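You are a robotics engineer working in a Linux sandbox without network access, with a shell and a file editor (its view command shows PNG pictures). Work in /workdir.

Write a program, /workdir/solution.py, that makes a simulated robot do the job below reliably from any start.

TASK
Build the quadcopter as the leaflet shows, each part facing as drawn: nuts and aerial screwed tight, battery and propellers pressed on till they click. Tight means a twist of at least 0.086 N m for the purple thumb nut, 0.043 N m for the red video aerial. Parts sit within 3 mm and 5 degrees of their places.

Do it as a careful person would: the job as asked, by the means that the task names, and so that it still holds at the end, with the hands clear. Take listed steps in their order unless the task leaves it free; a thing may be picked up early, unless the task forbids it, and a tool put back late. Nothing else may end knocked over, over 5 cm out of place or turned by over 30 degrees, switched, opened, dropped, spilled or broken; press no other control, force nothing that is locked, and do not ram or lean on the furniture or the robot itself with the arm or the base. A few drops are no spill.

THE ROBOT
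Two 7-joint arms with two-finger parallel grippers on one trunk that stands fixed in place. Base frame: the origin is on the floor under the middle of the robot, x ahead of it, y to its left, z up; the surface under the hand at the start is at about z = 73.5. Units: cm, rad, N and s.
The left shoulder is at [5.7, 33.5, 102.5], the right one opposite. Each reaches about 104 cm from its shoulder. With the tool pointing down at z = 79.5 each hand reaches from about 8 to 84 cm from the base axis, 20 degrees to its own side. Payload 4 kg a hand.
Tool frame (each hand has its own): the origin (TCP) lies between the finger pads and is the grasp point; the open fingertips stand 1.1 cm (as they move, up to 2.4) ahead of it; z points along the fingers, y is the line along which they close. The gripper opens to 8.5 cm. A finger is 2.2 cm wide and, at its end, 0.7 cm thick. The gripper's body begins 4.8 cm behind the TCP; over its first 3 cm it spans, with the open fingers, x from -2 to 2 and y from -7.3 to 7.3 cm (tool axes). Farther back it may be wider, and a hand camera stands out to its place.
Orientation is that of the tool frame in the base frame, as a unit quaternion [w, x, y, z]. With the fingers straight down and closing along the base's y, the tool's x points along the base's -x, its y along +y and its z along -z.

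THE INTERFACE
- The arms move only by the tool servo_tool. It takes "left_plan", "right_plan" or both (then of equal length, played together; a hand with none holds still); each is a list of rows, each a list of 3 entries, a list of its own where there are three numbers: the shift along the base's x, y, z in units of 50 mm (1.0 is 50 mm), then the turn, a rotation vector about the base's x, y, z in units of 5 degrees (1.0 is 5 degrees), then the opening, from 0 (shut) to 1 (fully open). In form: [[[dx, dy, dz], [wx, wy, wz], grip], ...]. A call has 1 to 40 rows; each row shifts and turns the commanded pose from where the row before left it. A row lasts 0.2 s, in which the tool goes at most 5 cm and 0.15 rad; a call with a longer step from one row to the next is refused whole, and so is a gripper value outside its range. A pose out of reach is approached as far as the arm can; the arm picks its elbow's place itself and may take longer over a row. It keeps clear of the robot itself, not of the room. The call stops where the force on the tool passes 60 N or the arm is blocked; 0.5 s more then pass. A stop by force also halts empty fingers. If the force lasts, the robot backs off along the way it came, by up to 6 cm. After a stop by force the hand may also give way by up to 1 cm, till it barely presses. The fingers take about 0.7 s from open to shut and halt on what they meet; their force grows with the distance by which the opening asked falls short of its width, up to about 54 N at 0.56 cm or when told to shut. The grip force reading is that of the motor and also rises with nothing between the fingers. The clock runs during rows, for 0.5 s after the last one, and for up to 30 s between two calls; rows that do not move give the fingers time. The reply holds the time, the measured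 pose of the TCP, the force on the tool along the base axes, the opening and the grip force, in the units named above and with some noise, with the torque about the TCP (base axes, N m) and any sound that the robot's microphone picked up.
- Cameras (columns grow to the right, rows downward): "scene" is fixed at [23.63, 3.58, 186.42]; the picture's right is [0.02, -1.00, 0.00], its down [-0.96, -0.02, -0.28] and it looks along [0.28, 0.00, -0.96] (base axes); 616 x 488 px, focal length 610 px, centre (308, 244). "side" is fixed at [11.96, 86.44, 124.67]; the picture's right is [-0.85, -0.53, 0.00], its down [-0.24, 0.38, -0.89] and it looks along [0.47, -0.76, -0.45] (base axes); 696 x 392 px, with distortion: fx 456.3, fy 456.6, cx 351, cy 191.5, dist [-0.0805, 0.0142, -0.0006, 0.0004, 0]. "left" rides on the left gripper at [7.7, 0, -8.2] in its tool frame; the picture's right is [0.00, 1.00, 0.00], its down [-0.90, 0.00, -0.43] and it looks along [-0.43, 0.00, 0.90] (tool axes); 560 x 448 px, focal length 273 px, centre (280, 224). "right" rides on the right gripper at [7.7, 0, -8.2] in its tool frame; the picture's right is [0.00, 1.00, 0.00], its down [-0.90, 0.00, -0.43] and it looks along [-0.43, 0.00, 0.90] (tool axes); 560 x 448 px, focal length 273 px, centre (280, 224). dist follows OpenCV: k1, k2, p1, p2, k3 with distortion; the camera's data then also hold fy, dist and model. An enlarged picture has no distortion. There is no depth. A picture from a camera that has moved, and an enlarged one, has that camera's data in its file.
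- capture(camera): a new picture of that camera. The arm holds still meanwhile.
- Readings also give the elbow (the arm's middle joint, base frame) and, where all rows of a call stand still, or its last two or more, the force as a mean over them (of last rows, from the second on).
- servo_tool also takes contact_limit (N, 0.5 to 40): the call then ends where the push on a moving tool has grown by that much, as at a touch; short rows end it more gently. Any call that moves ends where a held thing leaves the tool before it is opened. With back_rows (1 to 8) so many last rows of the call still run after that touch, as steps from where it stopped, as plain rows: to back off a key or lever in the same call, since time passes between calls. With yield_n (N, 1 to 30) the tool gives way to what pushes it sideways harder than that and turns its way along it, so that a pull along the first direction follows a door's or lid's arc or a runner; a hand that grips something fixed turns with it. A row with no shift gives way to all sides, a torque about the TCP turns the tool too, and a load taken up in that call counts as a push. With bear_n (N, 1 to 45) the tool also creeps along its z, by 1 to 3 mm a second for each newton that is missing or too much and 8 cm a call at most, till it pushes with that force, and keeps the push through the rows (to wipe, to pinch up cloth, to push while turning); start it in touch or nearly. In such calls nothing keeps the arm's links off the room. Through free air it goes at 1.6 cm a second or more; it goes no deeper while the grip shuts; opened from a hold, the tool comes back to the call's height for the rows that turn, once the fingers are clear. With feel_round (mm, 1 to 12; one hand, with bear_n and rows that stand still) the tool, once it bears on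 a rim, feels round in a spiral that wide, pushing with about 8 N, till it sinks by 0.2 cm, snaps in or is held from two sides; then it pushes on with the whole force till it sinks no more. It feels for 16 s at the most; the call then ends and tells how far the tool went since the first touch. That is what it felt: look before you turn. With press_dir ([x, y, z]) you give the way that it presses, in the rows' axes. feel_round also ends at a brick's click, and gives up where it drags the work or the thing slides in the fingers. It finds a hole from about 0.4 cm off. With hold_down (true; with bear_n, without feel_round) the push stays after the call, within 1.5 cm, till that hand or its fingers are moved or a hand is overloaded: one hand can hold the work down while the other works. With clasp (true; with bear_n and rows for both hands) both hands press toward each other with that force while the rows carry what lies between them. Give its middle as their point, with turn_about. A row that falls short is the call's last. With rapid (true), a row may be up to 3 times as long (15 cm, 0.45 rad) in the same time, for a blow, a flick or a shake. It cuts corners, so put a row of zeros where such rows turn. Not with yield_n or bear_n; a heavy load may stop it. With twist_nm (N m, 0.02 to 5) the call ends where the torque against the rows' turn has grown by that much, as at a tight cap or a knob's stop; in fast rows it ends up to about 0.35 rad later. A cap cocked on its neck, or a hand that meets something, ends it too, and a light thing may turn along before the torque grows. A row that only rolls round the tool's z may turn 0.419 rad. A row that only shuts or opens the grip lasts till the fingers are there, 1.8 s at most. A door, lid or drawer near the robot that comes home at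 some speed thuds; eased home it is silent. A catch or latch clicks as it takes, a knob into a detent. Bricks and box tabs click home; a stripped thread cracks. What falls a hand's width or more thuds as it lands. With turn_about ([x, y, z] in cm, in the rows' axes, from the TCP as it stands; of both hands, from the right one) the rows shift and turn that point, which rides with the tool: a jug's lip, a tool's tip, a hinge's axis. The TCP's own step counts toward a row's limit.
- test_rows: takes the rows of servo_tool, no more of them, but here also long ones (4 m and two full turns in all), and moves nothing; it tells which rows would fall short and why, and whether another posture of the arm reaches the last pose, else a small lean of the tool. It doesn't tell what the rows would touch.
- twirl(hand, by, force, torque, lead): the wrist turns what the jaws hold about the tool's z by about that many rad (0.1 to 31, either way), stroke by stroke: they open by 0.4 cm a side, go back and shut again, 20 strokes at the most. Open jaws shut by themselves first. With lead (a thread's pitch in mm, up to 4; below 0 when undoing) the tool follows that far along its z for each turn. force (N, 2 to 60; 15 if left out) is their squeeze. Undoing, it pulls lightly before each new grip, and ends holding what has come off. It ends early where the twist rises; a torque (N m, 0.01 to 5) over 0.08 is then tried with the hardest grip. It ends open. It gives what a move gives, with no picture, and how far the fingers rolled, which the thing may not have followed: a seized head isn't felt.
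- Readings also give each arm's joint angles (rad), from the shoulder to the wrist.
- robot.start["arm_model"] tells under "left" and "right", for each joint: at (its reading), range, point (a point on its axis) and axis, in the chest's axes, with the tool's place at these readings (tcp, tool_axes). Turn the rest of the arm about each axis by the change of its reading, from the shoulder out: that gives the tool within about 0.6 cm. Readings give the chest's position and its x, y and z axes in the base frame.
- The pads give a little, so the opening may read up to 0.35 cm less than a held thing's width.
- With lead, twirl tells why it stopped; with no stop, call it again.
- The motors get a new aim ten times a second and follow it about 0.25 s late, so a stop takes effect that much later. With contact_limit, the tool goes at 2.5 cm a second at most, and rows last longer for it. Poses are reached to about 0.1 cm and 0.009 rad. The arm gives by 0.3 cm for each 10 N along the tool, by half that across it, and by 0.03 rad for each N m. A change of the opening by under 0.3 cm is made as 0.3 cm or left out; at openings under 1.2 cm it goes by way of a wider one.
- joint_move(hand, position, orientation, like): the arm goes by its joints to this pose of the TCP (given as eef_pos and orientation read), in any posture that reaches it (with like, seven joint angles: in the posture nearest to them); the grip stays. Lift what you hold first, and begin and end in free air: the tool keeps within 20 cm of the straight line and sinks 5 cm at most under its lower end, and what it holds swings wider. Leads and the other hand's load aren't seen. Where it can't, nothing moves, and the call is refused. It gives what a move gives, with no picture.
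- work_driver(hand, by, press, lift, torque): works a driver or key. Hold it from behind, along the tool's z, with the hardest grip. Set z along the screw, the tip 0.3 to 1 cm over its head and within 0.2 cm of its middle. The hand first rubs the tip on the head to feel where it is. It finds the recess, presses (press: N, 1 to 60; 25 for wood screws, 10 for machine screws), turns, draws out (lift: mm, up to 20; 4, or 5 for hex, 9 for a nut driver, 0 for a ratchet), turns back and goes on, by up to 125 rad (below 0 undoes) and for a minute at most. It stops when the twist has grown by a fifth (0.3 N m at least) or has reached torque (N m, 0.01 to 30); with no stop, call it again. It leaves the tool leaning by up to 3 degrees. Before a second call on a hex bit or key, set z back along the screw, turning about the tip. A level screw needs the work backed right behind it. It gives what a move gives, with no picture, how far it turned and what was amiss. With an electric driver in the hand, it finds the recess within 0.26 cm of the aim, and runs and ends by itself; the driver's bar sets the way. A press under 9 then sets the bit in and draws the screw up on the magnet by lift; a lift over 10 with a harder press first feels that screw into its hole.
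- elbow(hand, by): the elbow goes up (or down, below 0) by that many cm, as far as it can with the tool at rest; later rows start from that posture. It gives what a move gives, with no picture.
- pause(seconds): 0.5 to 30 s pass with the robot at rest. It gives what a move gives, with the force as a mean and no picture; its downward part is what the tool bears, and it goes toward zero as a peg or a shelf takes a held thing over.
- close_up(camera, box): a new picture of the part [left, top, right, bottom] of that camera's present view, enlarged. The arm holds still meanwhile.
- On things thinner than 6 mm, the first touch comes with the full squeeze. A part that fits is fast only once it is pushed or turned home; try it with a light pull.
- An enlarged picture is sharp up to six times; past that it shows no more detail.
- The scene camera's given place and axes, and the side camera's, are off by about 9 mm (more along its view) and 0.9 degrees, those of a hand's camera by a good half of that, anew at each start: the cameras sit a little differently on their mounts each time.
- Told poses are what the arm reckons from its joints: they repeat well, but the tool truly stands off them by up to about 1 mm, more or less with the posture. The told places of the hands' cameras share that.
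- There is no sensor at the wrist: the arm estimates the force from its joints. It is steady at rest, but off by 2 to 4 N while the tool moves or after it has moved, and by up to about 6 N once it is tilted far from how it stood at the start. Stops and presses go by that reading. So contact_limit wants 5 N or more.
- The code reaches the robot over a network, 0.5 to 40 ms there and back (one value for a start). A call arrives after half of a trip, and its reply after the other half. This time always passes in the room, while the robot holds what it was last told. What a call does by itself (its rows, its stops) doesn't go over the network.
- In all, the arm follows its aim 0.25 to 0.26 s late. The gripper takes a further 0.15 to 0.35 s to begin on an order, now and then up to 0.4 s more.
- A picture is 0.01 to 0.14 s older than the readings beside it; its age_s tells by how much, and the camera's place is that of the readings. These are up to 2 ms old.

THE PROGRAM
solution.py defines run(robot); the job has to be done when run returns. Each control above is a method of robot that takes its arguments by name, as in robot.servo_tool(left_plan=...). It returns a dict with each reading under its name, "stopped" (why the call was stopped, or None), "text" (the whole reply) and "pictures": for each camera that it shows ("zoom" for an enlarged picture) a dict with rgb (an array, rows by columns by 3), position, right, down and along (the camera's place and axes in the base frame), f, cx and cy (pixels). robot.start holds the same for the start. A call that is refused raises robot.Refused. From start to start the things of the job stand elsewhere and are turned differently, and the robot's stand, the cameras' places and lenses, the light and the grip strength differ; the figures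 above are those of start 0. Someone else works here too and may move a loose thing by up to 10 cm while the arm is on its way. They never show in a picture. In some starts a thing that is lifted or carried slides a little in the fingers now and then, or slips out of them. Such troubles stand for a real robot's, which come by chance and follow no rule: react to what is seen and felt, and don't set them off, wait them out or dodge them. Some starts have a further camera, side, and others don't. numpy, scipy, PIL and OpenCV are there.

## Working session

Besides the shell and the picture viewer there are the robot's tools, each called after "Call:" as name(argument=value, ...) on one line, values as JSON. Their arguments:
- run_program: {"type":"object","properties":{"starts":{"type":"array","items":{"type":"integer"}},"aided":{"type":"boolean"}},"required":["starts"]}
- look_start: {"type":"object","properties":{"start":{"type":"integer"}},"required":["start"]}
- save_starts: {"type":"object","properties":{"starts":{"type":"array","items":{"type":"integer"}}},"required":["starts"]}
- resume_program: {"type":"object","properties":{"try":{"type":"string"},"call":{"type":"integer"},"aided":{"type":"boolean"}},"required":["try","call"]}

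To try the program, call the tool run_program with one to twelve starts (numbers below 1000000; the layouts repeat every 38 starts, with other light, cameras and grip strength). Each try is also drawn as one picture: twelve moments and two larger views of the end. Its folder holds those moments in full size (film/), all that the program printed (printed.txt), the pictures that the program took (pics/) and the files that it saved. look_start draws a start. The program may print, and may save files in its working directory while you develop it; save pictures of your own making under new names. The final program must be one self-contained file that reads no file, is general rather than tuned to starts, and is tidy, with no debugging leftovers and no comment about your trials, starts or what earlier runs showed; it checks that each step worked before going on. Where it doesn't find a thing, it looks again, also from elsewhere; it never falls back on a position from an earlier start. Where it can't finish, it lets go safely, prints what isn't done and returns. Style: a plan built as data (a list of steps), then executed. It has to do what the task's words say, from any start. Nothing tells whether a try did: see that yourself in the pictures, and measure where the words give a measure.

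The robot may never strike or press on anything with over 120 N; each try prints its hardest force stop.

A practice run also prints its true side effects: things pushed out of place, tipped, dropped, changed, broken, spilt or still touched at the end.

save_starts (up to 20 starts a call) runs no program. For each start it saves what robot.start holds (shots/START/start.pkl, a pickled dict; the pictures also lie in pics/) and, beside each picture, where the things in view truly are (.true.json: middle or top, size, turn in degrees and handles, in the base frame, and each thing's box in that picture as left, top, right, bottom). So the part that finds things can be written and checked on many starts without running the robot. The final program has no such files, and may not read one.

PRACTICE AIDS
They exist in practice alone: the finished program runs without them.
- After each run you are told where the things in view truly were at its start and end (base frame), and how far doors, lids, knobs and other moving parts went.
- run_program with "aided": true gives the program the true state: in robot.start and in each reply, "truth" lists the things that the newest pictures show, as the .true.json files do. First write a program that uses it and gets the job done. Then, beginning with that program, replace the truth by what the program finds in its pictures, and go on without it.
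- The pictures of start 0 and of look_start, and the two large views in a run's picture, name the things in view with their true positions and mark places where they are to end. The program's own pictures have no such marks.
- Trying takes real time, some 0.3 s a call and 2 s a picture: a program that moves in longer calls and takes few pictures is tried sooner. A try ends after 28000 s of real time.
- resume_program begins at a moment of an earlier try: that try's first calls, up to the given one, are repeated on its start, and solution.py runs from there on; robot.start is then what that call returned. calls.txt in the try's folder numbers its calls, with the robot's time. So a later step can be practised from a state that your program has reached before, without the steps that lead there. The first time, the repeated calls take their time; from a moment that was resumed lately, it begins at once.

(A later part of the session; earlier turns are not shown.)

```bash
cd /workdir; cat src/e_stray.py src/f_hand.py src/g_kinds.py
```

```text
# ----------------------------------------------------------------------------
# Seeking a part that has fallen, and may lie any way up, on or against others.
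# ----------------------------------------------------------------------------

SIGHTS = unit(np.array([heading(137.508 * k) * np.sqrt(1 - z * z) + z * UP
                        for k, z in enumerate(np.linspace(-1, 1, 160))]))
LOOSE = (1, 1, 1, 12, 12, 12)


class Silhouettes:
    """For each of the sights: points of a shape (from its middle) that show, their tones and their area."""

    def __init__(self, shape, count=120):
        across = np.linspace(-shape.radius, shape.radius, 50)
        grid = np.stack(np.meshgrid(across, across), -1).reshape(-1, 2)
        sides = []
        for sight in SIGHTS:
            rays = unit(grid @ np.linalg.svd(sight[None])[2][1:] - 300 * sight)
            reach, paint, _ = shape.cast(shape.middle + 300 * sight, rays)
            hits = np.flatnonzero(~np.isin(paint, (MAT, STEEL, UNSURE)))
            picks = hits[np.linspace(0, len(hits) - 1, count).astype(int)]
            sides.append((300 * sight + rays[picks] * reach[picks, None], TONE_OF_PAINT[paint[picks]],
                          len(hits) * (across[1] - across[0]) ** 2))
        self.points, self.tones, self.areas = map(np.array, zip(*sides))


class Clues:
    """What a view shows that neither the mat nor the things of the scene account for."""

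    def __init__(self, view, scene, table):
        self.view, self.tones = view, tones_of(view)
        self.scale = view.f / np.linalg.norm(view.on_level(view.size / 2, TABLE) - view.eye)
        hulls = np.zeros((len(TONES) + 1, *self.tones.shape), np.uint8)
        for shape, T in scene:
            corners = view.project(apply(T, shape.points))
            for span, paint in zip(shape.corners, shape.paints):
                hulls[-1 if shape.radius > 20 else TONE_OF_PAINT[paint]] |= filled(self.tones.shape, corners[span])
        hulls[-1] |= inland(table, view.on_level(pixels_of(view), TABLE)) < 0.3
        hulls = np.array([cv2.dilate(hull, np.ones((int(0.5 * self.scale) + 3,) * 2)) for hull in hulls])
        explained = (hulls.transpose(1, 2, 0) * SPEAKS_FOR[self.tones]).max(-1)
        explained[hulls.any(0) & (self.tones == TONES.index("black"))] = 1
        self.novelty = (1 - explained) * (self.tones > 0)

    def seeds(self, tones, generator, count):
        """Places where a thing of these tones may lie."""
        weights = np.isin(self.tones, tones) * TELLING[self.tones] * self.novelty
        drawn = generator.random(weights.shape) < weights * count / max(weights.sum(), 40 * self.scale ** 2)
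        pixels = np.argwhere(drawn)[:, ::-1]
        return self.view.on_level(pixels, TABLE + generator.uniform(0, 7, (len(pixels), 1)))

    def gains(self, blur):
        """For each second pixel and each tone: how far it speaks for a stray thing of that tone."""
        tones, novelty = self.tones[::2, ::2], self.novelty[::2, ::2, None]
        gains = novelty * (1.3 * SPEAKS_FOR[tones, :-1] - 0.15) - 0.15
        gains[tones == 0] = -1
        return cv2.GaussianBlur(gains, (0, 0), blur * self.scale / 2)


def support(maps, silhouettes, turns, middles):
    """For poses given by their turns and middles: the area of the silhouette that the views bear out."""
    total, seen = np.zeros(len(turns)), np.full(len(turns), 0.7)
    for view, gains in maps:
        shown = np.flatnonzero(view.inside(view.project(middles)))
        sights = (np.einsum("mji,mj->mi", turns[shown], view.eye - middles[shown]) @ SIGHTS.T).argmax(1)
        pixels = view.project(silhouettes.points[sights] @ turns[shown].transpose(0, 2, 1) + middles[shown, None])
        inside = view.inside(pixels)
        columns, rows = np.rint(pixels * inside[..., None] / 2 - 0.01).astype(int).transpose(2, 0, 1)
        total[shown] += (gains[rows, columns, silhouettes.tones[sights]] * inside).mean(1) * silhouettes.areas[sights]
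        seen[shown] += inside.mean(1)
    return total / seen


def rummage(views, kind, scene, table):
    """Likely poses of a stray part, the best first: many random ones are improved, and the worse ones dropped."""
    generator, shape, silhouettes = np.random.default_rng(len(scene)), kind.shape, kind.silhouettes
    clues = [Clues(view, [*scene, (view.fingers, view.tool)], table) for view in views]
    seeds = np.concatenate([clue.seeds(silhouettes.tones, generator, 6000 / len(clues)) for clue in clues])
    if len(seeds) < 10:
        return []
    seeds = generator.choice(seeds, 5000)
    turns = Rotation.random(len(seeds), generator)
    middles = seeds - turns.apply(generator.choice(silhouettes.points.reshape(-1, 3), len(seeds)))
    for blur, rounds in ((0.6, 3), (0.5, 5), (0.4, 8), (0.3, 12), (0.2, 18), (0.12, 25)):
        maps = [(clue.view, clue.gains(blur * min(1, shape.radius / 3))) for clue in clues]
        scores = support(maps, silhouettes, turns.as_matrix(), middles)
        for _ in range(rounds):
            jitter = generator.normal(0, blur, (len(turns), 6)) * generator.uniform(0.2, 1, (len(turns), 1))
            new_turns, new_middles = Rotation.from_rotvec(0.7 * jitter[:, 3:]) * turns, middles + jitter[:, :3]
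            lowest = (new_turns.as_matrix()[:, 2] @ (shape.points - shape.middle).T).min(1)
            new_middles[:, 2] = np.maximum(new_middles[:, 2], TABLE - 0.1 - lowest)
            new_scores = support(maps, silhouettes, new_turns.as_matrix(), new_middles)
            better = new_scores > scores
            turns[better], middles[better], scores[better] = new_turns[better], new_middles[better], new_scores[better]
        best = np.argsort(-scores)[:len(scores) // 2]
        turns, middles, scores = turns[best], middles[best], scores[best]
    poses = []
    for rotation, middle in zip(turns.as_matrix(), middles[scores > 0.1 * silhouettes.areas.mean()]):
        T = pose(rotation, middle) @ shift(*-shape.middle)
        if all(min(apart(shape, T @ turn("z", spin), other) for spin in kind.spins) > 0.35 * shape.radius for other in poses):
            poses.append(T)
    return poses[:6]


def pin_down(views, kind, guesses, scene):
    """The pose that suits close views from all round, or None; the first guess is also tried turned over."""
    shape, outcomes = kind.shape, [(0.0, None)]
    flips = [about(kind.cloud.mean(0), turn(axis, angle)) for axis, angle in (("z", 0), ("x", 180), ("y", 180), ("z", 180))]
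    for guess in [guesses[0] @ flip for flip in flips] + guesses[1:]:
        found = fit(views, shape, guess, scene, LOOSE, 0.8)
        alike = np.mean([likeness(view, shape, found.pose, scene) for view in views])
        outcomes.append((found.score * alike * (1 - tilt_of(found.pose) / 5000), found.pose))
    merit, T = max(outcomes, key=lambda outcome: outcome[0])
    if merit < 0.35:
        return None
    upright_on_table = tilt_of(T) < 4 and abs(T[2, 3] - TABLE) < 0.25
    return flat(*T[:2, 3], yaw_of(T), TABLE) if upright_on_table else T


# ----------------------------------------------------------------------------
# The hands: reach, motion and pictures.
# ----------------------------------------------------------------------------

DOWN = turn("y", 180)
FULL_OPENING = 8.5
CAMERA_MOUNT = pose([[0, -0.9026, -0.4305], [1, 0, 0], [0, -0.4305, 0.9026]], (7.695, 0, -8.084))
UPPER_ARM, FOREARM, WRIST = 42.1, 31.4, 31.0
EASY_POSTURE = [-0.2, 0.5, -0.8, 1.3, 0.3, 1.4, 2.5]


@lru_cache(None)
def whole_hand(tenths):
    return Shape(gripper(tenths / 10) + wrist())


def form_of_hand(width):
    return whole_hand(round(10 * width))


@lru_cache(None)
def fingers(tenths):
    """The gripper as it hides things from its own camera."""
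    return Shape(gripper(tenths / 10, 0.06))


class Trouble(Exception):
    """A step did not go as planned."""


def tool_at(place, yaw, lean=0.0):
    """A tool pointing down; a lean tips it away from its camera's side, which goes down."""
    return shift(*place) @ turn("z", yaw) @ turn("y", -lean) @ DOWN


def lean_and_yaw(T):
    """Split a tool's orientation into a lean (rotation vector) and a yaw."""
    axis = np.cross(-UP, T[:3, 2])
    lean = unit(axis) * np.arctan2(np.linalg.norm(axis), -T[2, 2])
    return lean, yaw_of(from_step(np.r_[0, 0, 0, -lean]) @ T @ DOWN)


class Hand:
    def __init__(self, robot, name, readings):
        self.robot, self.name, self.readings = robot, name, readings
        self.side = 1 if name == "left" else -1
        self.shoulder = np.add(robot.start["chest position"], robot.start["arm_model"][name]["point"][1])
        self.opening = min(FULL_OPENING, self.width)
        self.correction = np.eye(4)
        self.bias = np.zeros(3)
        self.shunned = []
        self.parked = False
        self.clicked = False
        self.load, self.load_pose, self.grip, self.origin = None, None, None, None

    def reading(self, key):
        return self.readings[f"{self.name}_{key}"]

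    @property
    def width(self):
        return self.reading("grip_width")

    @property
    def tool(self):
        rotation = Rotation.from_quat(np.roll(self.reading("orientation"), -1)).as_matrix()
        return pose(rotation, self.reading("eef_pos") + self.bias)

    @property
    def mount(self):
        return CAMERA_MOUNT @ self.correction

    def send(self, control, **arguments):
        reply = getattr(self.robot, control)(**arguments)
        self.readings.update(reply)
        self.clicked |= any(sound in str(reply.get("heard")) for sound in ("snap", "click"))
        return reply

    # Reach

    def bearing(self, T):
        return np.degrees(np.arctan2(*(apply(T, (0, 0, -WRIST)) - self.shoulder)[1::-1]))

    def posture(self, T):
        """The arm's stretch, the wrist's bend and its roll for tool poses, with the elbow up."""
        to_wrist = T[..., :3, 3] - WRIST * T[..., :3, 2] - self.shoulder
        stretch = np.linalg.norm(to_wrist, axis=-1, keepdims=True)
        ahead = to_wrist / stretch
        along = np.minimum(UPPER_ARM, (stretch ** 2 + UPPER_ARM ** 2 - FOREARM ** 2) / (2 * stretch))
        elbow = ahead * along + unit(UP - ahead * ahead[..., 2:]) * np.sqrt(UPPER_ARM ** 2 - along ** 2)
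        x, y, z = np.einsum("...ji,...j->i...", T[..., :3, :3], unit(to_wrist - elbow))
        return stretch[..., 0], np.degrees(np.arccos(np.clip(z, -1, 1))), np.degrees(np.arctan2(y, x))

    def strain(self, T):
        """How awkward tool poses are for the arm: 0 when easy, above 1 when out of reach."""
        stretch, bend, roll = self.posture(T)
        limits = [(stretch - 63) / 9, (35 - stretch) / 8, (bend - 98) / 14, (25 - bend) / 15, (abs(roll) - 130) / 28]
        for failed, strain in self.shunned:
            limits.append(strain * (np.abs(T - failed)[..., :3, :] * [10, 10, 10, 1] < 3).all((-1, -2)))
        return np.maximum(0, np.max(limits, 0))

    # Motion

    def route(self, start, goal, fineness=1.0):
        """Poses from start to goal, turning the way that keeps the wrist within its range."""
        (lean0, yaw0), (lean1, yaw1) = lean_and_yaw(start), lean_and_yaw(goal)
        roll0 = self.posture(start)[2]
        if np.allclose(start, self.tool, atol=1e-6):
            measured = -self.side * np.degrees(self.reading("joint angles")[6])
            roll0 = measured + wrap(roll0 - measured)
        expected = self.posture(goal)[2] - roll0 + wrap(self.bearing(goal) - self.bearing(start))
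        spin = expected + wrap(yaw1 - yaw0 - expected)
        if abs(wrap(spin)) < 10:
            spin = wrap(spin)
        way = goal[:3, 3] - start[:3, 3]
        angle = abs(spin) + np.degrees(np.linalg.norm(lean1 - lean0))
        count = max(1, int(np.ceil(max(np.linalg.norm(way) / 3.5, angle / 7.5) / fineness)))
        return [from_step(np.r_[start[:3, 3] + s * way, lean0 + s * (lean1 - lean0)])
                @ turn("z", yaw0 + s * spin) @ DOWN for s in np.arange(1, count + 1) / count]

    def row(self, step=(0, 0, 0), rotation=(0, 0, 0)):
        return [[float(d) / 5 for d in step], [float(np.degrees(w)) / 5 for w in rotation],
                float(np.clip(self.opening / FULL_OPENING, 0, 1))]

    def play(self, rows, **options):
        for first in range(0, len(rows), 40):
            reply = self.send("servo_tool", **{f"{self.name}_plan": rows[first:first + 40]}, **options)
            if reply["stopped"]:
                break
        return reply

    def go(self, *goals, **options):
        """Move through the goals; whether it got there undisturbed."""
        poses = [self.tool]
        for goal in goals:
            poses += self.route(poses[-1], goal)
        rows = [self.row(b[:3, 3] - a[:3, 3], to_step(b @ inverse(a))[3:]) for a, b in zip(poses, poses[1:])]
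        return not self.play(rows, **options)["stopped"]

    def slide(self, way, stride=2.0, **options):
        """Move straight by a vector, in rows of that length."""
        count = max(1, int(np.ceil(np.linalg.norm(way) / stride)))
        return self.play([self.row(np.asarray(way) / count)] * count, **options)

    def unwind(self, height):
        """Rise to a height, and there bring the joints into the posture that has the most reach."""
        self.go(shift(z=height - self.tool[2, 3]) @ self.tool)
        self.parked = False
        with suppress(self.robot.Refused):
            self.send("joint_move", hand=self.name, position=[45, 32 * self.side, height],
                      orientation=[0, 0, 1, 0], like=EASY_POSTURE)

    def miss(self, goal):
        """By how much the tool is off a pose, turns counted at a lever of 5 cm."""
        step = to_step(inverse(goal) @ self.tool)
        return max(np.linalg.norm(step[:3]), 5 * np.linalg.norm(step[3:]))

    def set_opening(self, width):
        self.opening = width
        self.play([self.row()])

    def bear(self, force, rows=5):
        """Push along the tool's axis; a force of 1 eases off again."""
        self.play([self.row()] * rows, bear_n=force)

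    # Pictures

    def aimed_at(self, point, yaw, lean, distance):
        """The tool pose from which the camera looks straight at a point."""
        T = tool_at(point, yaw, lean)
        return T @ shift(*-apply(self.mount, (0, 0, distance)))

    def shoot(self, middle, share):
        """An enlarged picture; its middle and its size are given as shares of the whole."""
        size = np.array(self.robot.start["pictures"][self.name]["rgb"].shape[1::-1])
        half = np.clip(share, 1 / 6, 0.99) / 2
        middle = np.clip(middle, half, 1 - half)
        box = np.clip(np.round([(middle - half) * size, (middle + half) * size], 1), 0, size)
        picture = self.robot.close_up(camera=self.name, box=box.ravel().tolist())["pictures"]["zoom"]
        view = View(picture, self.correction)
        view.tool, view.fingers = view.told @ inverse(CAMERA_MOUNT), fingers(round(10 * self.width))
        self.bias = view.tool[:3, 3] - self.reading("eef_pos")
        return view

    def shoot_at(self, points, margin=0.8):
        """An enlarged picture that just takes in the points."""
        lens = self.robot.start["pictures"][self.name]
        size = np.array(lens["rgb"].shape[1::-1], float)
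        local = apply(inverse(self.tool @ self.mount), points)
        depth = np.maximum(local[:, 2:], 2.0)
        pixels, pad = (lens["cx"], lens["cy"]) + lens["f"] * local[:, :2] / depth, lens["f"] * margin / depth
        low, high = np.clip((pixels - pad).min(0) / size, 0, 1), np.clip((pixels + pad).max(0) / size, 0, 1)
        return self.shoot((low + high) / 2, (high - low).max())

    def calibrate(self, sightings, shape):
        """Correct the camera's mount so that the sightings (view, pose) of one thing on the table agree."""
        corners = shape.points[::max(1, len(shape.points) // 40)]
        seen = [(view.told, apply(inverse(view.camera) @ T, corners)) for view, T in sightings]

        def errors(values):
            truth = sightings[0][1].copy()
            truth = flat(*truth[:2, 3] + values[6:8], yaw_of(truth) + values[8], TABLE)
            gaps = []
            for told, local in seen:
                expected = apply(inverse(told @ from_step(values[:6])) @ truth, corners)
                gaps.append((expected[:, :2] / expected[:, 2:] - local[:, :2] / local[:, 2:]) * 20)
            return np.r_[np.ravel(gaps), 0.1 * values[:3], 5 * values[3:6]]

        solution = least_squares(errors, np.zeros(9), loss="soft_l1", f_scale=0.05)
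        self.correction = from_step(solution.x[:6])
        return np.sqrt(np.mean(solution.fun ** 2))


# ----------------------------------------------------------------------------
# The kinds of thing on the table, and the plan.
# ----------------------------------------------------------------------------

UPRIGHT = np.eye(4)
ACROSS, ALONG, ENDWISE = ([axis, -axis] for axis in np.eye(3)[[1, 0, 2]])
ROUND = [heading(angle) for angle in range(0, 360, 15)]


@dataclass
class Grip:
    """A place for the jaws: its middle, its width, the lines to close along and how far below it the tips go."""
    point: tuple
    width: float
    lines: list
    depth: float
    drawback: float = 0.0

    def turned(self, angle):
        T = turn("z", angle)
        return replace(self, point=apply(T, self.point), lines=list(apply(T, self.lines)))

    def level_lines(self, T):
        """The lines that lie most nearly level when the part has this pose."""
        slopes = abs(np.array(self.lines) @ T[2, :3])
        return [line for line, slope in zip(self.lines, slopes) if slope < min(0.6, slopes.min() + 0.12)]


class Kind:
    """A kind of thing.

    The period is the turn about z after which it looks the same, 0 if it is round.
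    The rest is the way it lies on the table, unless it has fallen.
    """

    def __init__(self, name, solids, grips=(), period=360, rest=UPRIGHT):
        self.name, self.shape, self.grips, self.period, self.rest = name, Shape(solids), grips, period, rest
        low, high = self.shape.points.min(0), self.shape.points.max(0)
        self.bounds = Shape([prism(oblong(low[0], high[0], low[1], high[1]), low[2], high[2], "unsure")])
        self.spins = range(0, 360, period or 15)

    @cached_property
    def pattern(self):
        return Pattern(self.shape, self.rest, self.period or 1 if tilt_of(self.rest) < 5 else 360)

    @cached_property
    def silhouettes(self):
        return Silhouettes(self.shape)

    @cached_property
    def cloud(self):
        return self.shape.surface(0.35 if self.shape.radius < 20 else 1.2)


def end_grips(z):
    return [Grip((x, 0, z), 4.2, ACROSS, 0.4, 1.5) for x in (-5.9, 6.1)]


# The first grip of each kind is the usual one; those with a great drawback are for parts that have fallen.
ARM_GRIPS = [Grip((2.0, 0, 1.7), 1.61, ACROSS, 0.65), Grip((4.6, 0, 1.6), 1.42, ACROSS, 0.65, 0.3),
             Grip((MOTOR, 0, 3.2), 2.8, ROUND, 0.6, 0.6), Grip((0, 0, 3.5), 1.61, ALONG, 0.6, 1.5)]
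PROPELLER_GRIPS = [Grip((0, 0, 1.3), 1.42, ROUND, 0.5),
                   *[Grip((3.1, 0, 0.35), 1.48, ACROSS, 0.8, 3.0).turned(angle) for angle in (0, 120, 240)]]
BOARD_GRIPS = [Grip((0, 0, 0.8), 3.9, ACROSS, 0.5), Grip((0, 0, 0.45), 3.9, ACROSS, 0.5, 1.5)]

LEAFLET = Kind("leaflet", leaflet())
BOTTOM = Kind("bottom plate", bottom_plate(), [Grip((0, 0, 0.65), 6.6, ACROSS, 0.4), *end_grips(0.65)])
TOP = Kind("top plate", top_plate(),
           [Grip((0, 0, 0.9), 4.22, ACROSS, 0.42), Grip((0, 0, 0.8), 7.92, ALONG, 0.35, 1.0), *end_grips(0.14)])
YELLOW_PROPELLER = Kind("yellow propeller", propeller("yellow", 1), PROPELLER_GRIPS, 120)
BLUE_PROPELLER = Kind("blue propeller", propeller("blue", -1), PROPELLER_GRIPS, 120)
BATTERY = Kind("battery", battery(), [Grip((0, 0, 2.1), 3.51, ACROSS, 0.75), Grip((0, 0, 2.1), 7.22, ALONG, 0.8, 0.6),
                                      Grip((0, 0, 1.5), 3.51, ACROSS, 0.6, 1.5), Grip((0, 0, 1.5), 2.97, ENDWISE, 0.6, 1.5)])
RED_ARM = Kind("red arm", motor_arm("red"), ARM_GRIPS)
WHITE_ARM = Kind("white arm", motor_arm("white"), ARM_GRIPS)
DRIVER = Kind("driver board", driver_board(), BOARD_GRIPS)
CONTROLLER = Kind("flight controller", controller(), [*BOARD_GRIPS, Grip((0, 0, 0.8), 3.9, ALONG, 0.5, 0.3)])
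AERIAL = Kind("aerial", aerial(), [Grip((0, 0, 6.05), 1.79, ROUND, 0.8), Grip((0, 0, 3.6), 7.21, ENDWISE, 0.6, 0.8),
                                   Grip((0, 0, 0.9), 1.31, ROUND, 0.5, 1.5)], 0, shift(z=0.65) @ turn("y", 87.4))
STAND = Kind("stand", stand(), period=90)
CAMERA = Kind("camera", drone_camera(), [Grip((0, 0, 1.7), 2.4, ACROSS, 0.65), Grip((0, 0, 1.2), 2.4, ACROSS, 0.5, 1.5),
                                         Grip((0.6, 0, 1.6), 3.2, ALONG, 0.5, 1.5), Grip((0, 0, 1.22), 2.45, ENDWISE, 0.5, 1.5)])
NUT = Kind("thumb nut", thumb_nut(), [Grip((0, 0, 1.45), 1.54, ROUND, 0.37), Grip((0, 0, 0.9), 1.54, ROUND, 0.4, 1.5),
                                      Grip((0, 0, 0.9), 1.79, ENDWISE, 0.4, 1.5)], 0)

# What to look for and how many, the things that are hardest to mistake first.
INVENTORY = [(LEAFLET, 1), (BOTTOM, 1), (TOP, 1), (YELLOW_PROPELLER, 2), (BLUE_PROPELLER, 2), (BATTERY, 1),
             (RED_ARM, 2), (WHITE_ARM, 2), (DRIVER, 1), (CONTROLLER, 1), (AERIAL, 1), (STAND, 1), (CAMERA, 1), (NUT, 4)]
EARLY = (DRIVER, CONTROLLER, CAMERA)


@dataclass
class Step:
    """A part goes onto its seat, a pose on the host.

    It is free from lead cm above the seat, and slides down to stop cm above it. From there it
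    is screwed or pressed home. Once snug, a screw is tightened by a turn under a push (N).
    A part that catches on the way down is given a shove (N).
    """
    name: str
    kind: Kind
    host: str
    seat: np.ndarray
    lead: float
    stop: float = 0.0
    fastening: str = "none"
    tightening: float = 0.0
    push: float = 0.0
    shove: float = 15.0


BASE = "bottom plate"
QUARTERS = {"front left": 45, "front right": -45, "rear left": 135, "rear right": -135}
PLAN = [
    Step("driver board", DRIVER, BASE, shift(z=0.91), 2.5),
    Step("flight controller", CONTROLLER, BASE, shift(z=1.86), 1.55),
    Step("camera", CAMERA, BASE, shift(6.4, 0, 0.89), 0.75),
    *[Step(f"{quarter} arm", RED_ARM if "front" in quarter else WHITE_ARM, BASE,
           turn("z", angle) @ shift(STUD, 0, 0.04), 4.55) for quarter, angle in QUARTERS.items()],
    Step("top plate", TOP, BASE, shift(z=ROOF + 0.04), 1.55, shove=28),
    *[Step(f"{quarter} nut", NUT, BASE, turn("z", angle) @ shift(STUD, 0, ROOF + 0.33), 1.25, 0.41, "screw", 56, 15)
      for quarter, angle in QUARTERS.items()],
    Step("aerial", AERIAL, "top plate", shift(-6.4, 0, 0.52), 0.7, 0.2, "screw", 16, 7),
    Step("battery", BATTERY, "top plate", shift(z=0.38), 0.9, 0.13, "press"),
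    *[Step(f"{quarter} propeller", BLUE_PROPELLER if quarter in ("front left", "rear right") else YELLOW_PROPELLER,
           f"{quarter} arm", shift(MOTOR, 0, BELL + 0.07), 0.8, 0.14, "press") for quarter in QUARTERS],
]


def place_in_drone(step):
    """A step's seat in the frame of the bottom plate."""
    host = [other for other in PLAN if other.name == step.host]
    return place_in_drone(host[0]) @ step.seat if host else step.seat
```

```bash
cd /workdir; cat src/h_bench.py src/i_choose.py src/j_move.py
```

```text
# ----------------------------------------------------------------------------
# The bench: where everything is, and where there is room.
# ----------------------------------------------------------------------------

ON_TABLE = (1.5, 1.5, 0.01, 0.03, 0.03, 20)


class Part:
    """A thing with its pose, None while that is not known; a mounted part rides on the base."""

    def __init__(self, kind):
        self.kind, self.shape = kind, kind.shape
        self.base, self.placed = None, None

    @property
    def pose(self):
        if self.base is None:
            return self.placed
        return None if self.base.pose is None else self.base.pose @ self.placed

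    @pose.setter
    def pose(self, T):
        self.placed = T if self.base is None else inverse(self.base.pose) @ T

    def ride_on(self, base):
        T, self.base = self.pose, base
        self.pose = T

    @property
    def middle(self):
        return apply(self.pose, self.shape.middle)

    @property
    def cloud(self):
        return apply(self.pose, self.kind.cloud)


class Bench:
    def __init__(self):
        self.parts = [Part(kind) for kind, count in INVENTORY for _ in range(count)]
        self.leaflet, self.base = self.parts[:2]
        self.built = {BASE: self.base}
        self.drone = BOTTOM
        self.table = None

    def known(self, but=()):
        return [part for part in self.parts if part.pose is not None and part not in but]

    def loose(self):
        return [part for part in self.known([self.base]) if part.kind.grips and part.base is None]

    def perched(self):
        """The part that is on the drone but not yet mounted, if any."""
        return next((part for part in self.parts if part.base and part not in self.built.values()), None)

    def near(self, place, distance, but=()):
        return [part for part in self.known(but) if np.linalg.norm(part.middle - place) < distance + part.shape.radius]

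    def scene(self, place, distance, but=()):
        return [(part.shape, part.pose) for part in self.near(place, distance, but)]

    def attach(self, name, part):
        """Count a part as belonging to the drone from now on."""
        self.built[name] = part
        self.drone = Kind("drone", [*self.drone.shape.solids, *(solid.moved(part.placed) for solid in part.shape.solids)])

    def looks_of(self, part):
        return self.drone if part is self.base else part.kind

    def pieces_of(self, part):
        return list(self.built.values()) if part is self.base else [part]

    def missing(self):
        return [part for part in self.parts if part.base is None and part.pose is None]

    def room(self, form, T, but=(), within=3.0):
        """The least gap between a shape and the things around it; the leaflet is given a wide berth."""
        gap = within
        for part in self.near(apply(T, form.middle), form.radius + within, but):
            berth = 1.0 if part.kind is LEAFLET else 0.0
            gap = min(gap, form.gap(apply(inverse(T) @ part.pose, part.kind.cloud), gap + berth) - berth)
        return gap

    def neighbours(self, form, T, within, but=()):
        """The loose parts that come near a shape, the nearest first."""
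        gaps = {part: form.gap(apply(inverse(T), part.cloud), within) for part in self.loose() if part not in but}
        return sorted((part for part in gaps if gaps[part] < within), key=gaps.get)

    def confirm(self, views):
        """Measure the things anew where they were thought to be, and forget those that aren't there."""
        for part in [self.base, *self.loose()]:
            if part.pose is not None:
                merit, T = self.trial(views, self.looks_of(part), part.pose, 1.0)
                part.pose = T if merit > 0.35 else None

    def identify(self, views, wanted):
        """Find the wanted parts in the views, among the things that are not yet accounted for."""
        for part in wanted:
            part.pose = None
        screen = None if self.leaflet.pose is None else apply(self.leaflet.pose, LEAFLET.shape.points)
        chart = Chart(views, self.table, screen)
        taken = chart.covered(np.concatenate([np.zeros((1, 3))] + [part.cloud for part in self.known([self.leaflet])]), 0.35)
        for kind in dict.fromkeys(map(self.looks_of, wanted)):
            missing = [part for part in wanted if self.looks_of(part) is kind]
            proposals = chart.matches(kind.pattern, taken, len(missing) + 3)
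            trials = [self.trial(views, kind, guess, score) for score, guess in proposals]
            for score, T in sorted(trials, key=lambda trial: -trial[0]):
                if missing and score > 0.25 and taken[chart.cells(apply(T, kind.cloud))].mean() < 0.55:
                    missing.pop().pose = T
                    taken |= chart.covered(apply(T, kind.cloud), 0.35)

    def trial(self, views, kind, guess, score):
        """Fit a proposal to the views that show it best; its merit and its pose."""
        def merit(view):
            shown = view.inside(view.project(apply(guess, kind.shape.points))).mean()
            return shown - 0.5 * abs(unit(view.eye - guess[:3, 3])[2] - 0.87)
        outcomes = []
        for view in sorted(views, key=merit)[-3:]:
            if merit(view) > max(map(merit, views)) - 0.3:
                found = fit([view], kind.shape, guess, (), ON_TABLE, 1.0)
                outcomes.append((np.sqrt(score) * found.score * likeness(view, kind.shape, found.pose), found.pose))
        return max(outcomes, key=lambda outcome: outcome[0])


# ----------------------------------------------------------------------------
# Choosing: grasps, places to set things down, and the place to build.
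# ----------------------------------------------------------------------------

LEANS = (0, 12, -12, 24, -24, 35, -35, 45, -45, 52, -52)
LEAST_ROOM = 0.12
RAKE_OPENING, RAKE_LENGTH = 0.8, 8.0


@dataclass
class Transfer:
    """A way to take a part somewhere; the hold is the tool's pose in the part's frame."""
    part: Part
    hand: Hand
    grip: Grip
    hold: np.ndarray
    opening: float
    goal: np.ndarray
    cost: float


def lean_of(T):
    return np.degrees(np.arccos(np.clip(-T[..., 2, 2], -1, 1)))


def holds_on(grips, T, leans):
    """The grips, tool poses (in the part's frame) and drawbacks with which a part can be taken up.

    A leaning finger dips one corner, so it holds the part near that corner, and deeper if it can.
    """
    for grip in grips:
        point = apply(T, grip.point)
        for across in (T[:3, :3] @ line for line in grip.level_lines(T)):
            ahead = unit(np.cross(across, UP))
            frame = inverse(T) @ pose(np.column_stack([ahead, across, np.cross(ahead, across)]), point)
            deepest = point[2] - TABLE - 0.2 - abs(across[2]) * (grip.width / 2 + 1.5)
            for lean in leans:
                sine, cosine = np.sin(np.radians(lean)), np.cos(np.radians(lean))
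                aside = np.clip(sine, -0.5, 0.5)
                for depth in {min(deepest, grip.depth + more) for more in ((0, 0.6) if lean else (0,))}:
                    beyond = (depth - (1.1 - abs(aside)) * abs(sine)) / cosine
                    if beyond > -0.05:
                        hold = frame @ turn("y", -lean) @ DOWN @ shift(-aside, 0, beyond - fingertip(grip.width))
                        yield grip, hold, grip.drawback + max(0, 0.35 - beyond)


def room_to_grip(bench, part, T, grip, hold, opening):
    """The least gap around the hand, open and shut, when it is at a part in this pose."""
    tool, gap = T @ hold, 1.0
    for width in (opening, grip.width + 0.3):
        form = form_of_hand(width)
        heights = apply(tool, form.points)[:, 2] - TABLE
        if heights.min() < 0.1 or heights[form.points[:, 2] < -3].min() < 0.8:
            return -1.0
        if form.gap(apply(inverse(hold), part.kind.cloud), 0.1) < 0.03:
            return -1.0
        gap = bench.room(form, tool, [part], gap)
    return gap


def best_transfer(bench, hands, part, start, goals, straight):
    """The cheapest way to take a part from a pose to one of the goals, or None.

    If it is to go straight onto the drone, the tool has to point down, best with its camera over the drone.
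    """
    grips = [grip for grip in part.kind.grips if grip.drawback <= 1 or not straight]
    holds = list(holds_on(grips, start, (0,) if straight else LEANS))
    if not holds or not len(goals):
        return None
    grips, in_part, drawbacks = map(np.array, zip(*holds))
    picks, places = start @ in_part, np.array(goals)[:, None] @ in_part
    turning = np.arccos(np.clip(((places[..., :3, :3] * picks[:, :3, :3]).sum((-1, -2)) - 1) / 2, -1, 1))
    awkward = (drawbacks + 0.05 * turning + (lean_of(picks) + lean_of(places)) / 80
               + np.where(lean_of(places) > (2 if straight else 62), np.inf, 0))
    inward = (bench.base.pose[:3, 3] - goals[0][:3, 3]) * (1, 1, 0)
    if straight and np.linalg.norm(inward) > 3:
        awkward += 0.02 * (np.linalg.norm(inward) - places[..., :3, 0] @ inward)
    strains = np.array([np.broadcast_arrays(hand.strain(picks), hand.strain(places)) for hand in hands])
    costs = awkward + np.where(strains.max(1) > 1, np.inf, 0.5 * (strains ** 2).sum(1))

    @lru_cache(None)
    def room_at_start(k):
        grip, hold = grips[k], in_part[k]
        openings = [min(FULL_OPENING, grip.width + more) for more in (1.5, 0.8)]
        rooms = [room_to_grip(bench, part, start, grip, hold, opening) for opening in openings]
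        return (rooms[0], openings[0]) if rooms[0] >= min(0.5, rooms[1]) else (rooms[1], openings[1])

    best = None
    for index in np.argsort(costs, axis=None)[:3000]:
        h, g, k = np.unravel_index(index, costs.shape)
        if costs[h, g, k] >= (best.cost - 0.05 if best else np.inf):
            break
        grip, hold, (room, opening) = grips[k], in_part[k], room_at_start(k)
        if room > LEAST_ROOM:
            room = min(room, room_to_grip(bench, part, goals[g], grip, hold, grip.width + 0.7))
            cost = costs[h, g, k] + max(0, 0.6 - room)
            if room > LEAST_ROOM and (best is None or cost < best.cost):
                best = Transfer(part, hands[h], grip, hold, opening, goals[g], cost)
    return best


def gap_to_drone(sites, points):
    """How far points lie from the finished drone's arms and body, for sites given as (x, y, yaw)."""
    sites = np.asarray(sites, float)
    local = (points[:, :2] @ [1, 1j] - (sites[..., :2] @ [1, 1j])[..., None]) * np.exp(-1j * np.radians(sites[..., 2:] + 45))
    along, aside = np.maximum(abs(local.real), abs(local.imag)), np.minimum(abs(local.real), abs(local.imag))
    return np.minimum(np.hypot(np.maximum(along - STUD - MOTOR, 0), aside) - 1.6, abs(local) - 8.2)


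def in_the_way(sites, part, T):
    """Whether a loose part in this pose hampers the building, or could no longer be taken up."""
    grip = apply(T, [part.kind.grips[0].point])
    wide_berth = 8.0 if part.kind.period == 120 else 4.0
    return ((gap_to_drone(sites, apply(T, part.kind.cloud[::25])).min(-1) < 1.5)
            | (gap_to_drone(sites, grip)[..., 0] < wide_berth))


def best_site(bench, hands):
    """Where to build, as (x, y, yaw): where the fewest things have to be moved beforehand."""
    here = (*bench.base.pose[:2, 3], yaw_of(bench.base.pose))
    sites = np.array([here, *product(range(36, 72, 2), range(-30, 31, 2), here[2] + np.arange(-45, 45, 15))])
    moved = np.arange(len(sites)) > 0
    motors = (sites[:, :2] @ [1, 1j])[:, None] + (STUD + MOTOR) * np.exp(1j * np.radians(sites[:, 2:] + CORNERS))
    motors = np.stack([motors.real, motors.imag], -1)
    shoulders = np.array([hand.shoulder[:2] for hand in hands])
    to_motors = np.linalg.norm(motors - shoulders[:, None, None], axis=-1)
    to_middle = np.linalg.norm(sites[:, :2] - shoulders[:, None], axis=-1)
    reaches_motors = (to_motors.max(-1) < 69) & (to_motors.min(-1) > 30)
    reaches_body = (to_middle < 61) & (to_middle > 37)

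    cost = moved * (1.0 + 0.01 * np.linalg.norm(sites[:, :2] - here[:2], axis=1) + 0.001 * abs(sites[:, 2] - here[2]))
    takes = np.linalg.norm(here[:2] - shoulders, axis=1) < 73
    cost += moved * ~(takes[:, None] & (to_middle < 69)).any(0)
    cost += 0.05 * np.maximum(0, to_middle.min(0) - 55)
    cost += 50 * ((to_motors.min(0).max(-1) > 68) | ~reaches_body.any(0) | (inland(bench.table, motors).min(-1) < 5))
    for part in bench.known([bench.base]):
        if part.kind is LEAFLET:
            cost += 50 * (gap_to_drone(sites, part.cloud[part.cloud[:, 2] < TABLE + 1]).min(-1) < 6)
        elif part.kind is STAND:
            cost += 50 * (gap_to_drone(sites, part.cloud[::25]).min(-1) < 2)
        else:
            takes = np.linalg.norm(part.middle[:2] - shoulders, axis=1) < 70
            delivers = takes[:, None] & (reaches_motors if part.kind.period == 120 else reaches_body)
            hampers = in_the_way(sites, part, part.pose) & (moved | (part.kind not in EARLY))
            cost += np.maximum(hampers, 0.8 * ~delivers.any(0))
    return sites[cost.argmin()]


def free_spots(bench, hands, part, site):
    """Places with room for a part at any yaw, the best first."""
    spots = np.array(list(product(range(28, 80, 2), range(-56, 57, 2))), float)
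    size = np.linalg.norm(part.kind.cloud[:, :2] - part.shape.middle[:2], axis=1).max()
    others = np.concatenate([other.cloud[::8] for other in bench.known([part])])
    room = cKDTree(others[others[:, 2] < TABLE + 8, :2]).query(spots)[0] - size
    clear = gap_to_drone(site, spots) > max(size + 2, 8.5 if part.kind.period == 120 else 5)
    reach = np.array([np.linalg.norm(spots - hand.shoulder[:2], axis=1) for hand in hands])
    cost = (0.3 * np.maximum(0, 6 - room) + 0.03 * np.linalg.norm(spots - part.middle[:2], axis=1)
            + 0.1 * np.maximum(0, abs(reach - 51).min(0) - 11))
    order = [k for k in np.argsort(cost) if clear[k] and room[k] > 1.5 and inland(bench.table, spots[k]) > size + 3]
    chosen = []
    for spot in spots[order]:
        if all(np.linalg.norm(spot - other) > 5 for other in chosen):
            chosen.append(spot)
    return chosen


def resting(kind, spot, rest=UPRIGHT):
    """The poses of a part at rest on a spot."""
    foot = np.r_[apply(rest, kind.shape.middle)[:2], apply(rest, kind.shape.points)[:, 2].min() * (tilt_of(rest) > 1)]
    return [flat(*spot, yaw, TABLE) @ shift(*-foot) @ rest for yaw in range(0, 360, 15)]


def tippings(part, tilt):
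    """The ways to tilt a part by so much from upright that, let go of on the table, it falls back."""
    lines = {tuple(line.round(3)) for grip in part.kind.grips for line in grip.level_lines(part.pose) if line[2] == 0}
    for line in map(unit, sorted(lines)):
        T = from_step(np.r_[0, 0, 0, np.radians(tilt) * line])
        points = apply(T, part.shape.points)
        overhang = apply(T, part.kind.cloud.mean(0)) - points[points[:, 2].argmin()]
        if np.cross(overhang, UP) @ line > 0.12:
            yield T


def best_relay(bench, hands, part, site, seats):
    """A way to set a part down upright on a free spot from which it can go to its seat, or else toward that."""
    def transfer(start, spot, rests=(UPRIGHT,)):
        return best_transfer(bench, hands, part, start, [T for rest in rests for T in resting(part.kind, spot, rest)], False)

    spots = free_spots(bench, hands, part, site)
    options = (transfer(part.pose, spot) for spot in spots)
    options = list(islice((way for way in options if way and best_transfer(bench, hands, part, way.goal, seats, True)), 3))
    if options:
        return options[np.argmin([option.cost + 0.1 * k for k, option in enumerate(options)])]
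    middle = np.mean([hand.shoulder[:2] for hand in hands], 0) + (42, 0)
    spots = sorted(spots, key=lambda spot: np.linalg.norm(spot - middle))[:8]
    for tilt, spot in product([0, *range(10, int(tilt_of(part.pose)) - 50, 10)], spots):
        option = transfer(part.pose, spot, tippings(part, tilt) if tilt else [UPRIGHT])
        if option:
            return option
    for spot in spots:
        goals = resting(part.kind, spot, pose(part.pose[:3, :3]))[::2]
        option = best_transfer(bench, hands, part, part.pose, [T for T in goals if transfer(T, spot)] or goals, False)
        if option:
            return option
    return None


def can_be_taken(bench, hands, part, T):
    return best_transfer(bench, hands, part, T, [T], False) is not None


def best_rake(bench, hands, part):
    """A way to draw a part over the table with the fingertips, as (hand, first tool pose, shift), or None."""
    form, cloud = form_of_hand(RAKE_OPENING), part.cloud
    options = []
    for hand, turned, lean, aside in product(hands, np.arange(-180, 180, 22.5), (0, 24, -24, 40, -40), (0, 1.5, -1.5)):
        outward = np.degrees(np.arctan2(*(part.middle - hand.shoulder)[1::-1])) + turned
        tool = tool_at(part.middle + aside * heading(outward + 90), outward + 180 * (lean < 0), lean)
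        tool = shift(z=max(TABLE, cloud[:, 2].min()) + 0.25 - apply(tool, form.points)[:, 2].min()) @ tool
        while hand.strain(tool) < 2 and form.gap(apply(inverse(tool), cloud), 0.5) < 0.5:
            tool = shift(*0.5 * heading(outward)) @ tool
        way = -RAKE_LENGTH * heading(outward)
        if hand.strain(tool) < 0.95 and inland(bench.table, part.middle + way) > part.shape.radius:
            options.append((hand.strain(tool) + abs(turned) / 60 + abs(aside) / 4, hand, tool, way))
    for _, hand, tool, way in sorted(options, key=lambda option: option[0]):
        stages = [shift(*share * way) for share in np.linspace(0, 1, 6)]
        if (all(bench.room(form, stage @ tool, [part]) > 0.2 for stage in stages)
                and all(bench.room(part.shape, stage @ part.pose, [part]) > 0 for stage in stages[3:])):
            return hand, tool, way
    return None


def best_berth(bench, hand, site):
    """Where to put a load down again: where it came from, if that was on the table, or else on a free spot."""
    part, origin = hand.load, hand.origin
    if apply(origin, part.shape.points)[:, 2].min() < TABLE + 0.3 and bench.room(part.shape, origin, [part]) > 0.3:
        return origin
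    goals = [resting(part.kind, spot, pose(origin[:3, :3]))[0] for spot in free_spots(bench, [hand], part, site)[:6]]
    return min(goals, key=lambda T: hand.strain(T @ inverse(hand.load_pose)), default=origin)


# ----------------------------------------------------------------------------
# Moving through free air.
# ----------------------------------------------------------------------------

RISES = (0, 0.7, 1.5, 2.5, 3.5, 5, 6.5, 8, 12, 17, 24)


class Mover:
    def __init__(self, robot):
        readings = dict(robot.start)
        self.hands = [Hand(robot, name, readings) for name in ("left", "right")]
        self.bench = Bench()

    def park(self, hand):
        if not hand.parked:
            self.cross(hand, tool_at((38, 54 * hand.side, TABLE + 32), 90 * hand.side))
            hand.parked = True

    def head_for(self, hand, goal):
        """Move to a pose in free air, or as near as the arm can, with the other hand out of the way."""
        self.park(self.hands[hand is self.hands[0]])
        hand.parked = False
        self.cross(hand, goal)

    def travel(self, hand, goal):
        self.head_for(hand, goal)
        if hand.miss(goal) > 0.4:
            hand.go(goal)
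        if hand.miss(goal) > 0.4:
            hand.shunned.append((goal, 2.0))
            raise Trouble(f"the {hand.name} hand fell short of its pose")

    def cross(self, hand, goal):
        """Move to a pose over all that lies between. A load is kept low, so that it can't fall far."""
        forms = [(form_of_hand(max(hand.width, hand.opening)), UPRIGHT)]
        route = [hand.tool, *hand.route(hand.tool, goal, 0.5)]
        if hand.load:
            forms.append((hand.load.kind.bounds, hand.load_pose))
            route = [shift(z=min(hand.tool[2, 3], goal[2, 3]) - T[2, 3]) @ T for T in route]

        def is_clear(T):
            return all(apply(T @ held, form.points)[:, 2].min() > TABLE + 1.0
                       and self.bench.room(form, T @ held, [hand.load], 1.2) >= 1.2 for form, held in forms)

        rises = [next((rise for rise in RISES if is_clear(shift(z=rise) @ T)), RISES[-1]) for T in route]
        heights = np.where(rises, [T[2, 3] + rise for T, rise in zip(route, rises)], 0)
        route = [shift(z=max(0, z - T[2, 3])) @ T for T, z in zip(route, ndimage.maximum_filter1d(heights, 7))]
        arrived = hand.go(*route[:-1:2], route[-1], goal)
        self.check_load(hand)
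        if not arrived:
            raise Trouble(f"the {hand.name} hand was stopped on its way")

    def check_load(self, hand):
        part = hand.load
        if part and hand.width < 0.3:
            part.ride_on(None)
            hand.load, part.pose = None, None
            raise Trouble(f"the {part.kind.name} slipped out of the fingers")
        if part and hand.width < hand.grip.width - 0.45:
            hand.grip = replace(hand.grip, width=hand.width)
            raise Trouble(f"the {part.kind.name} has shifted in the fingers")
```

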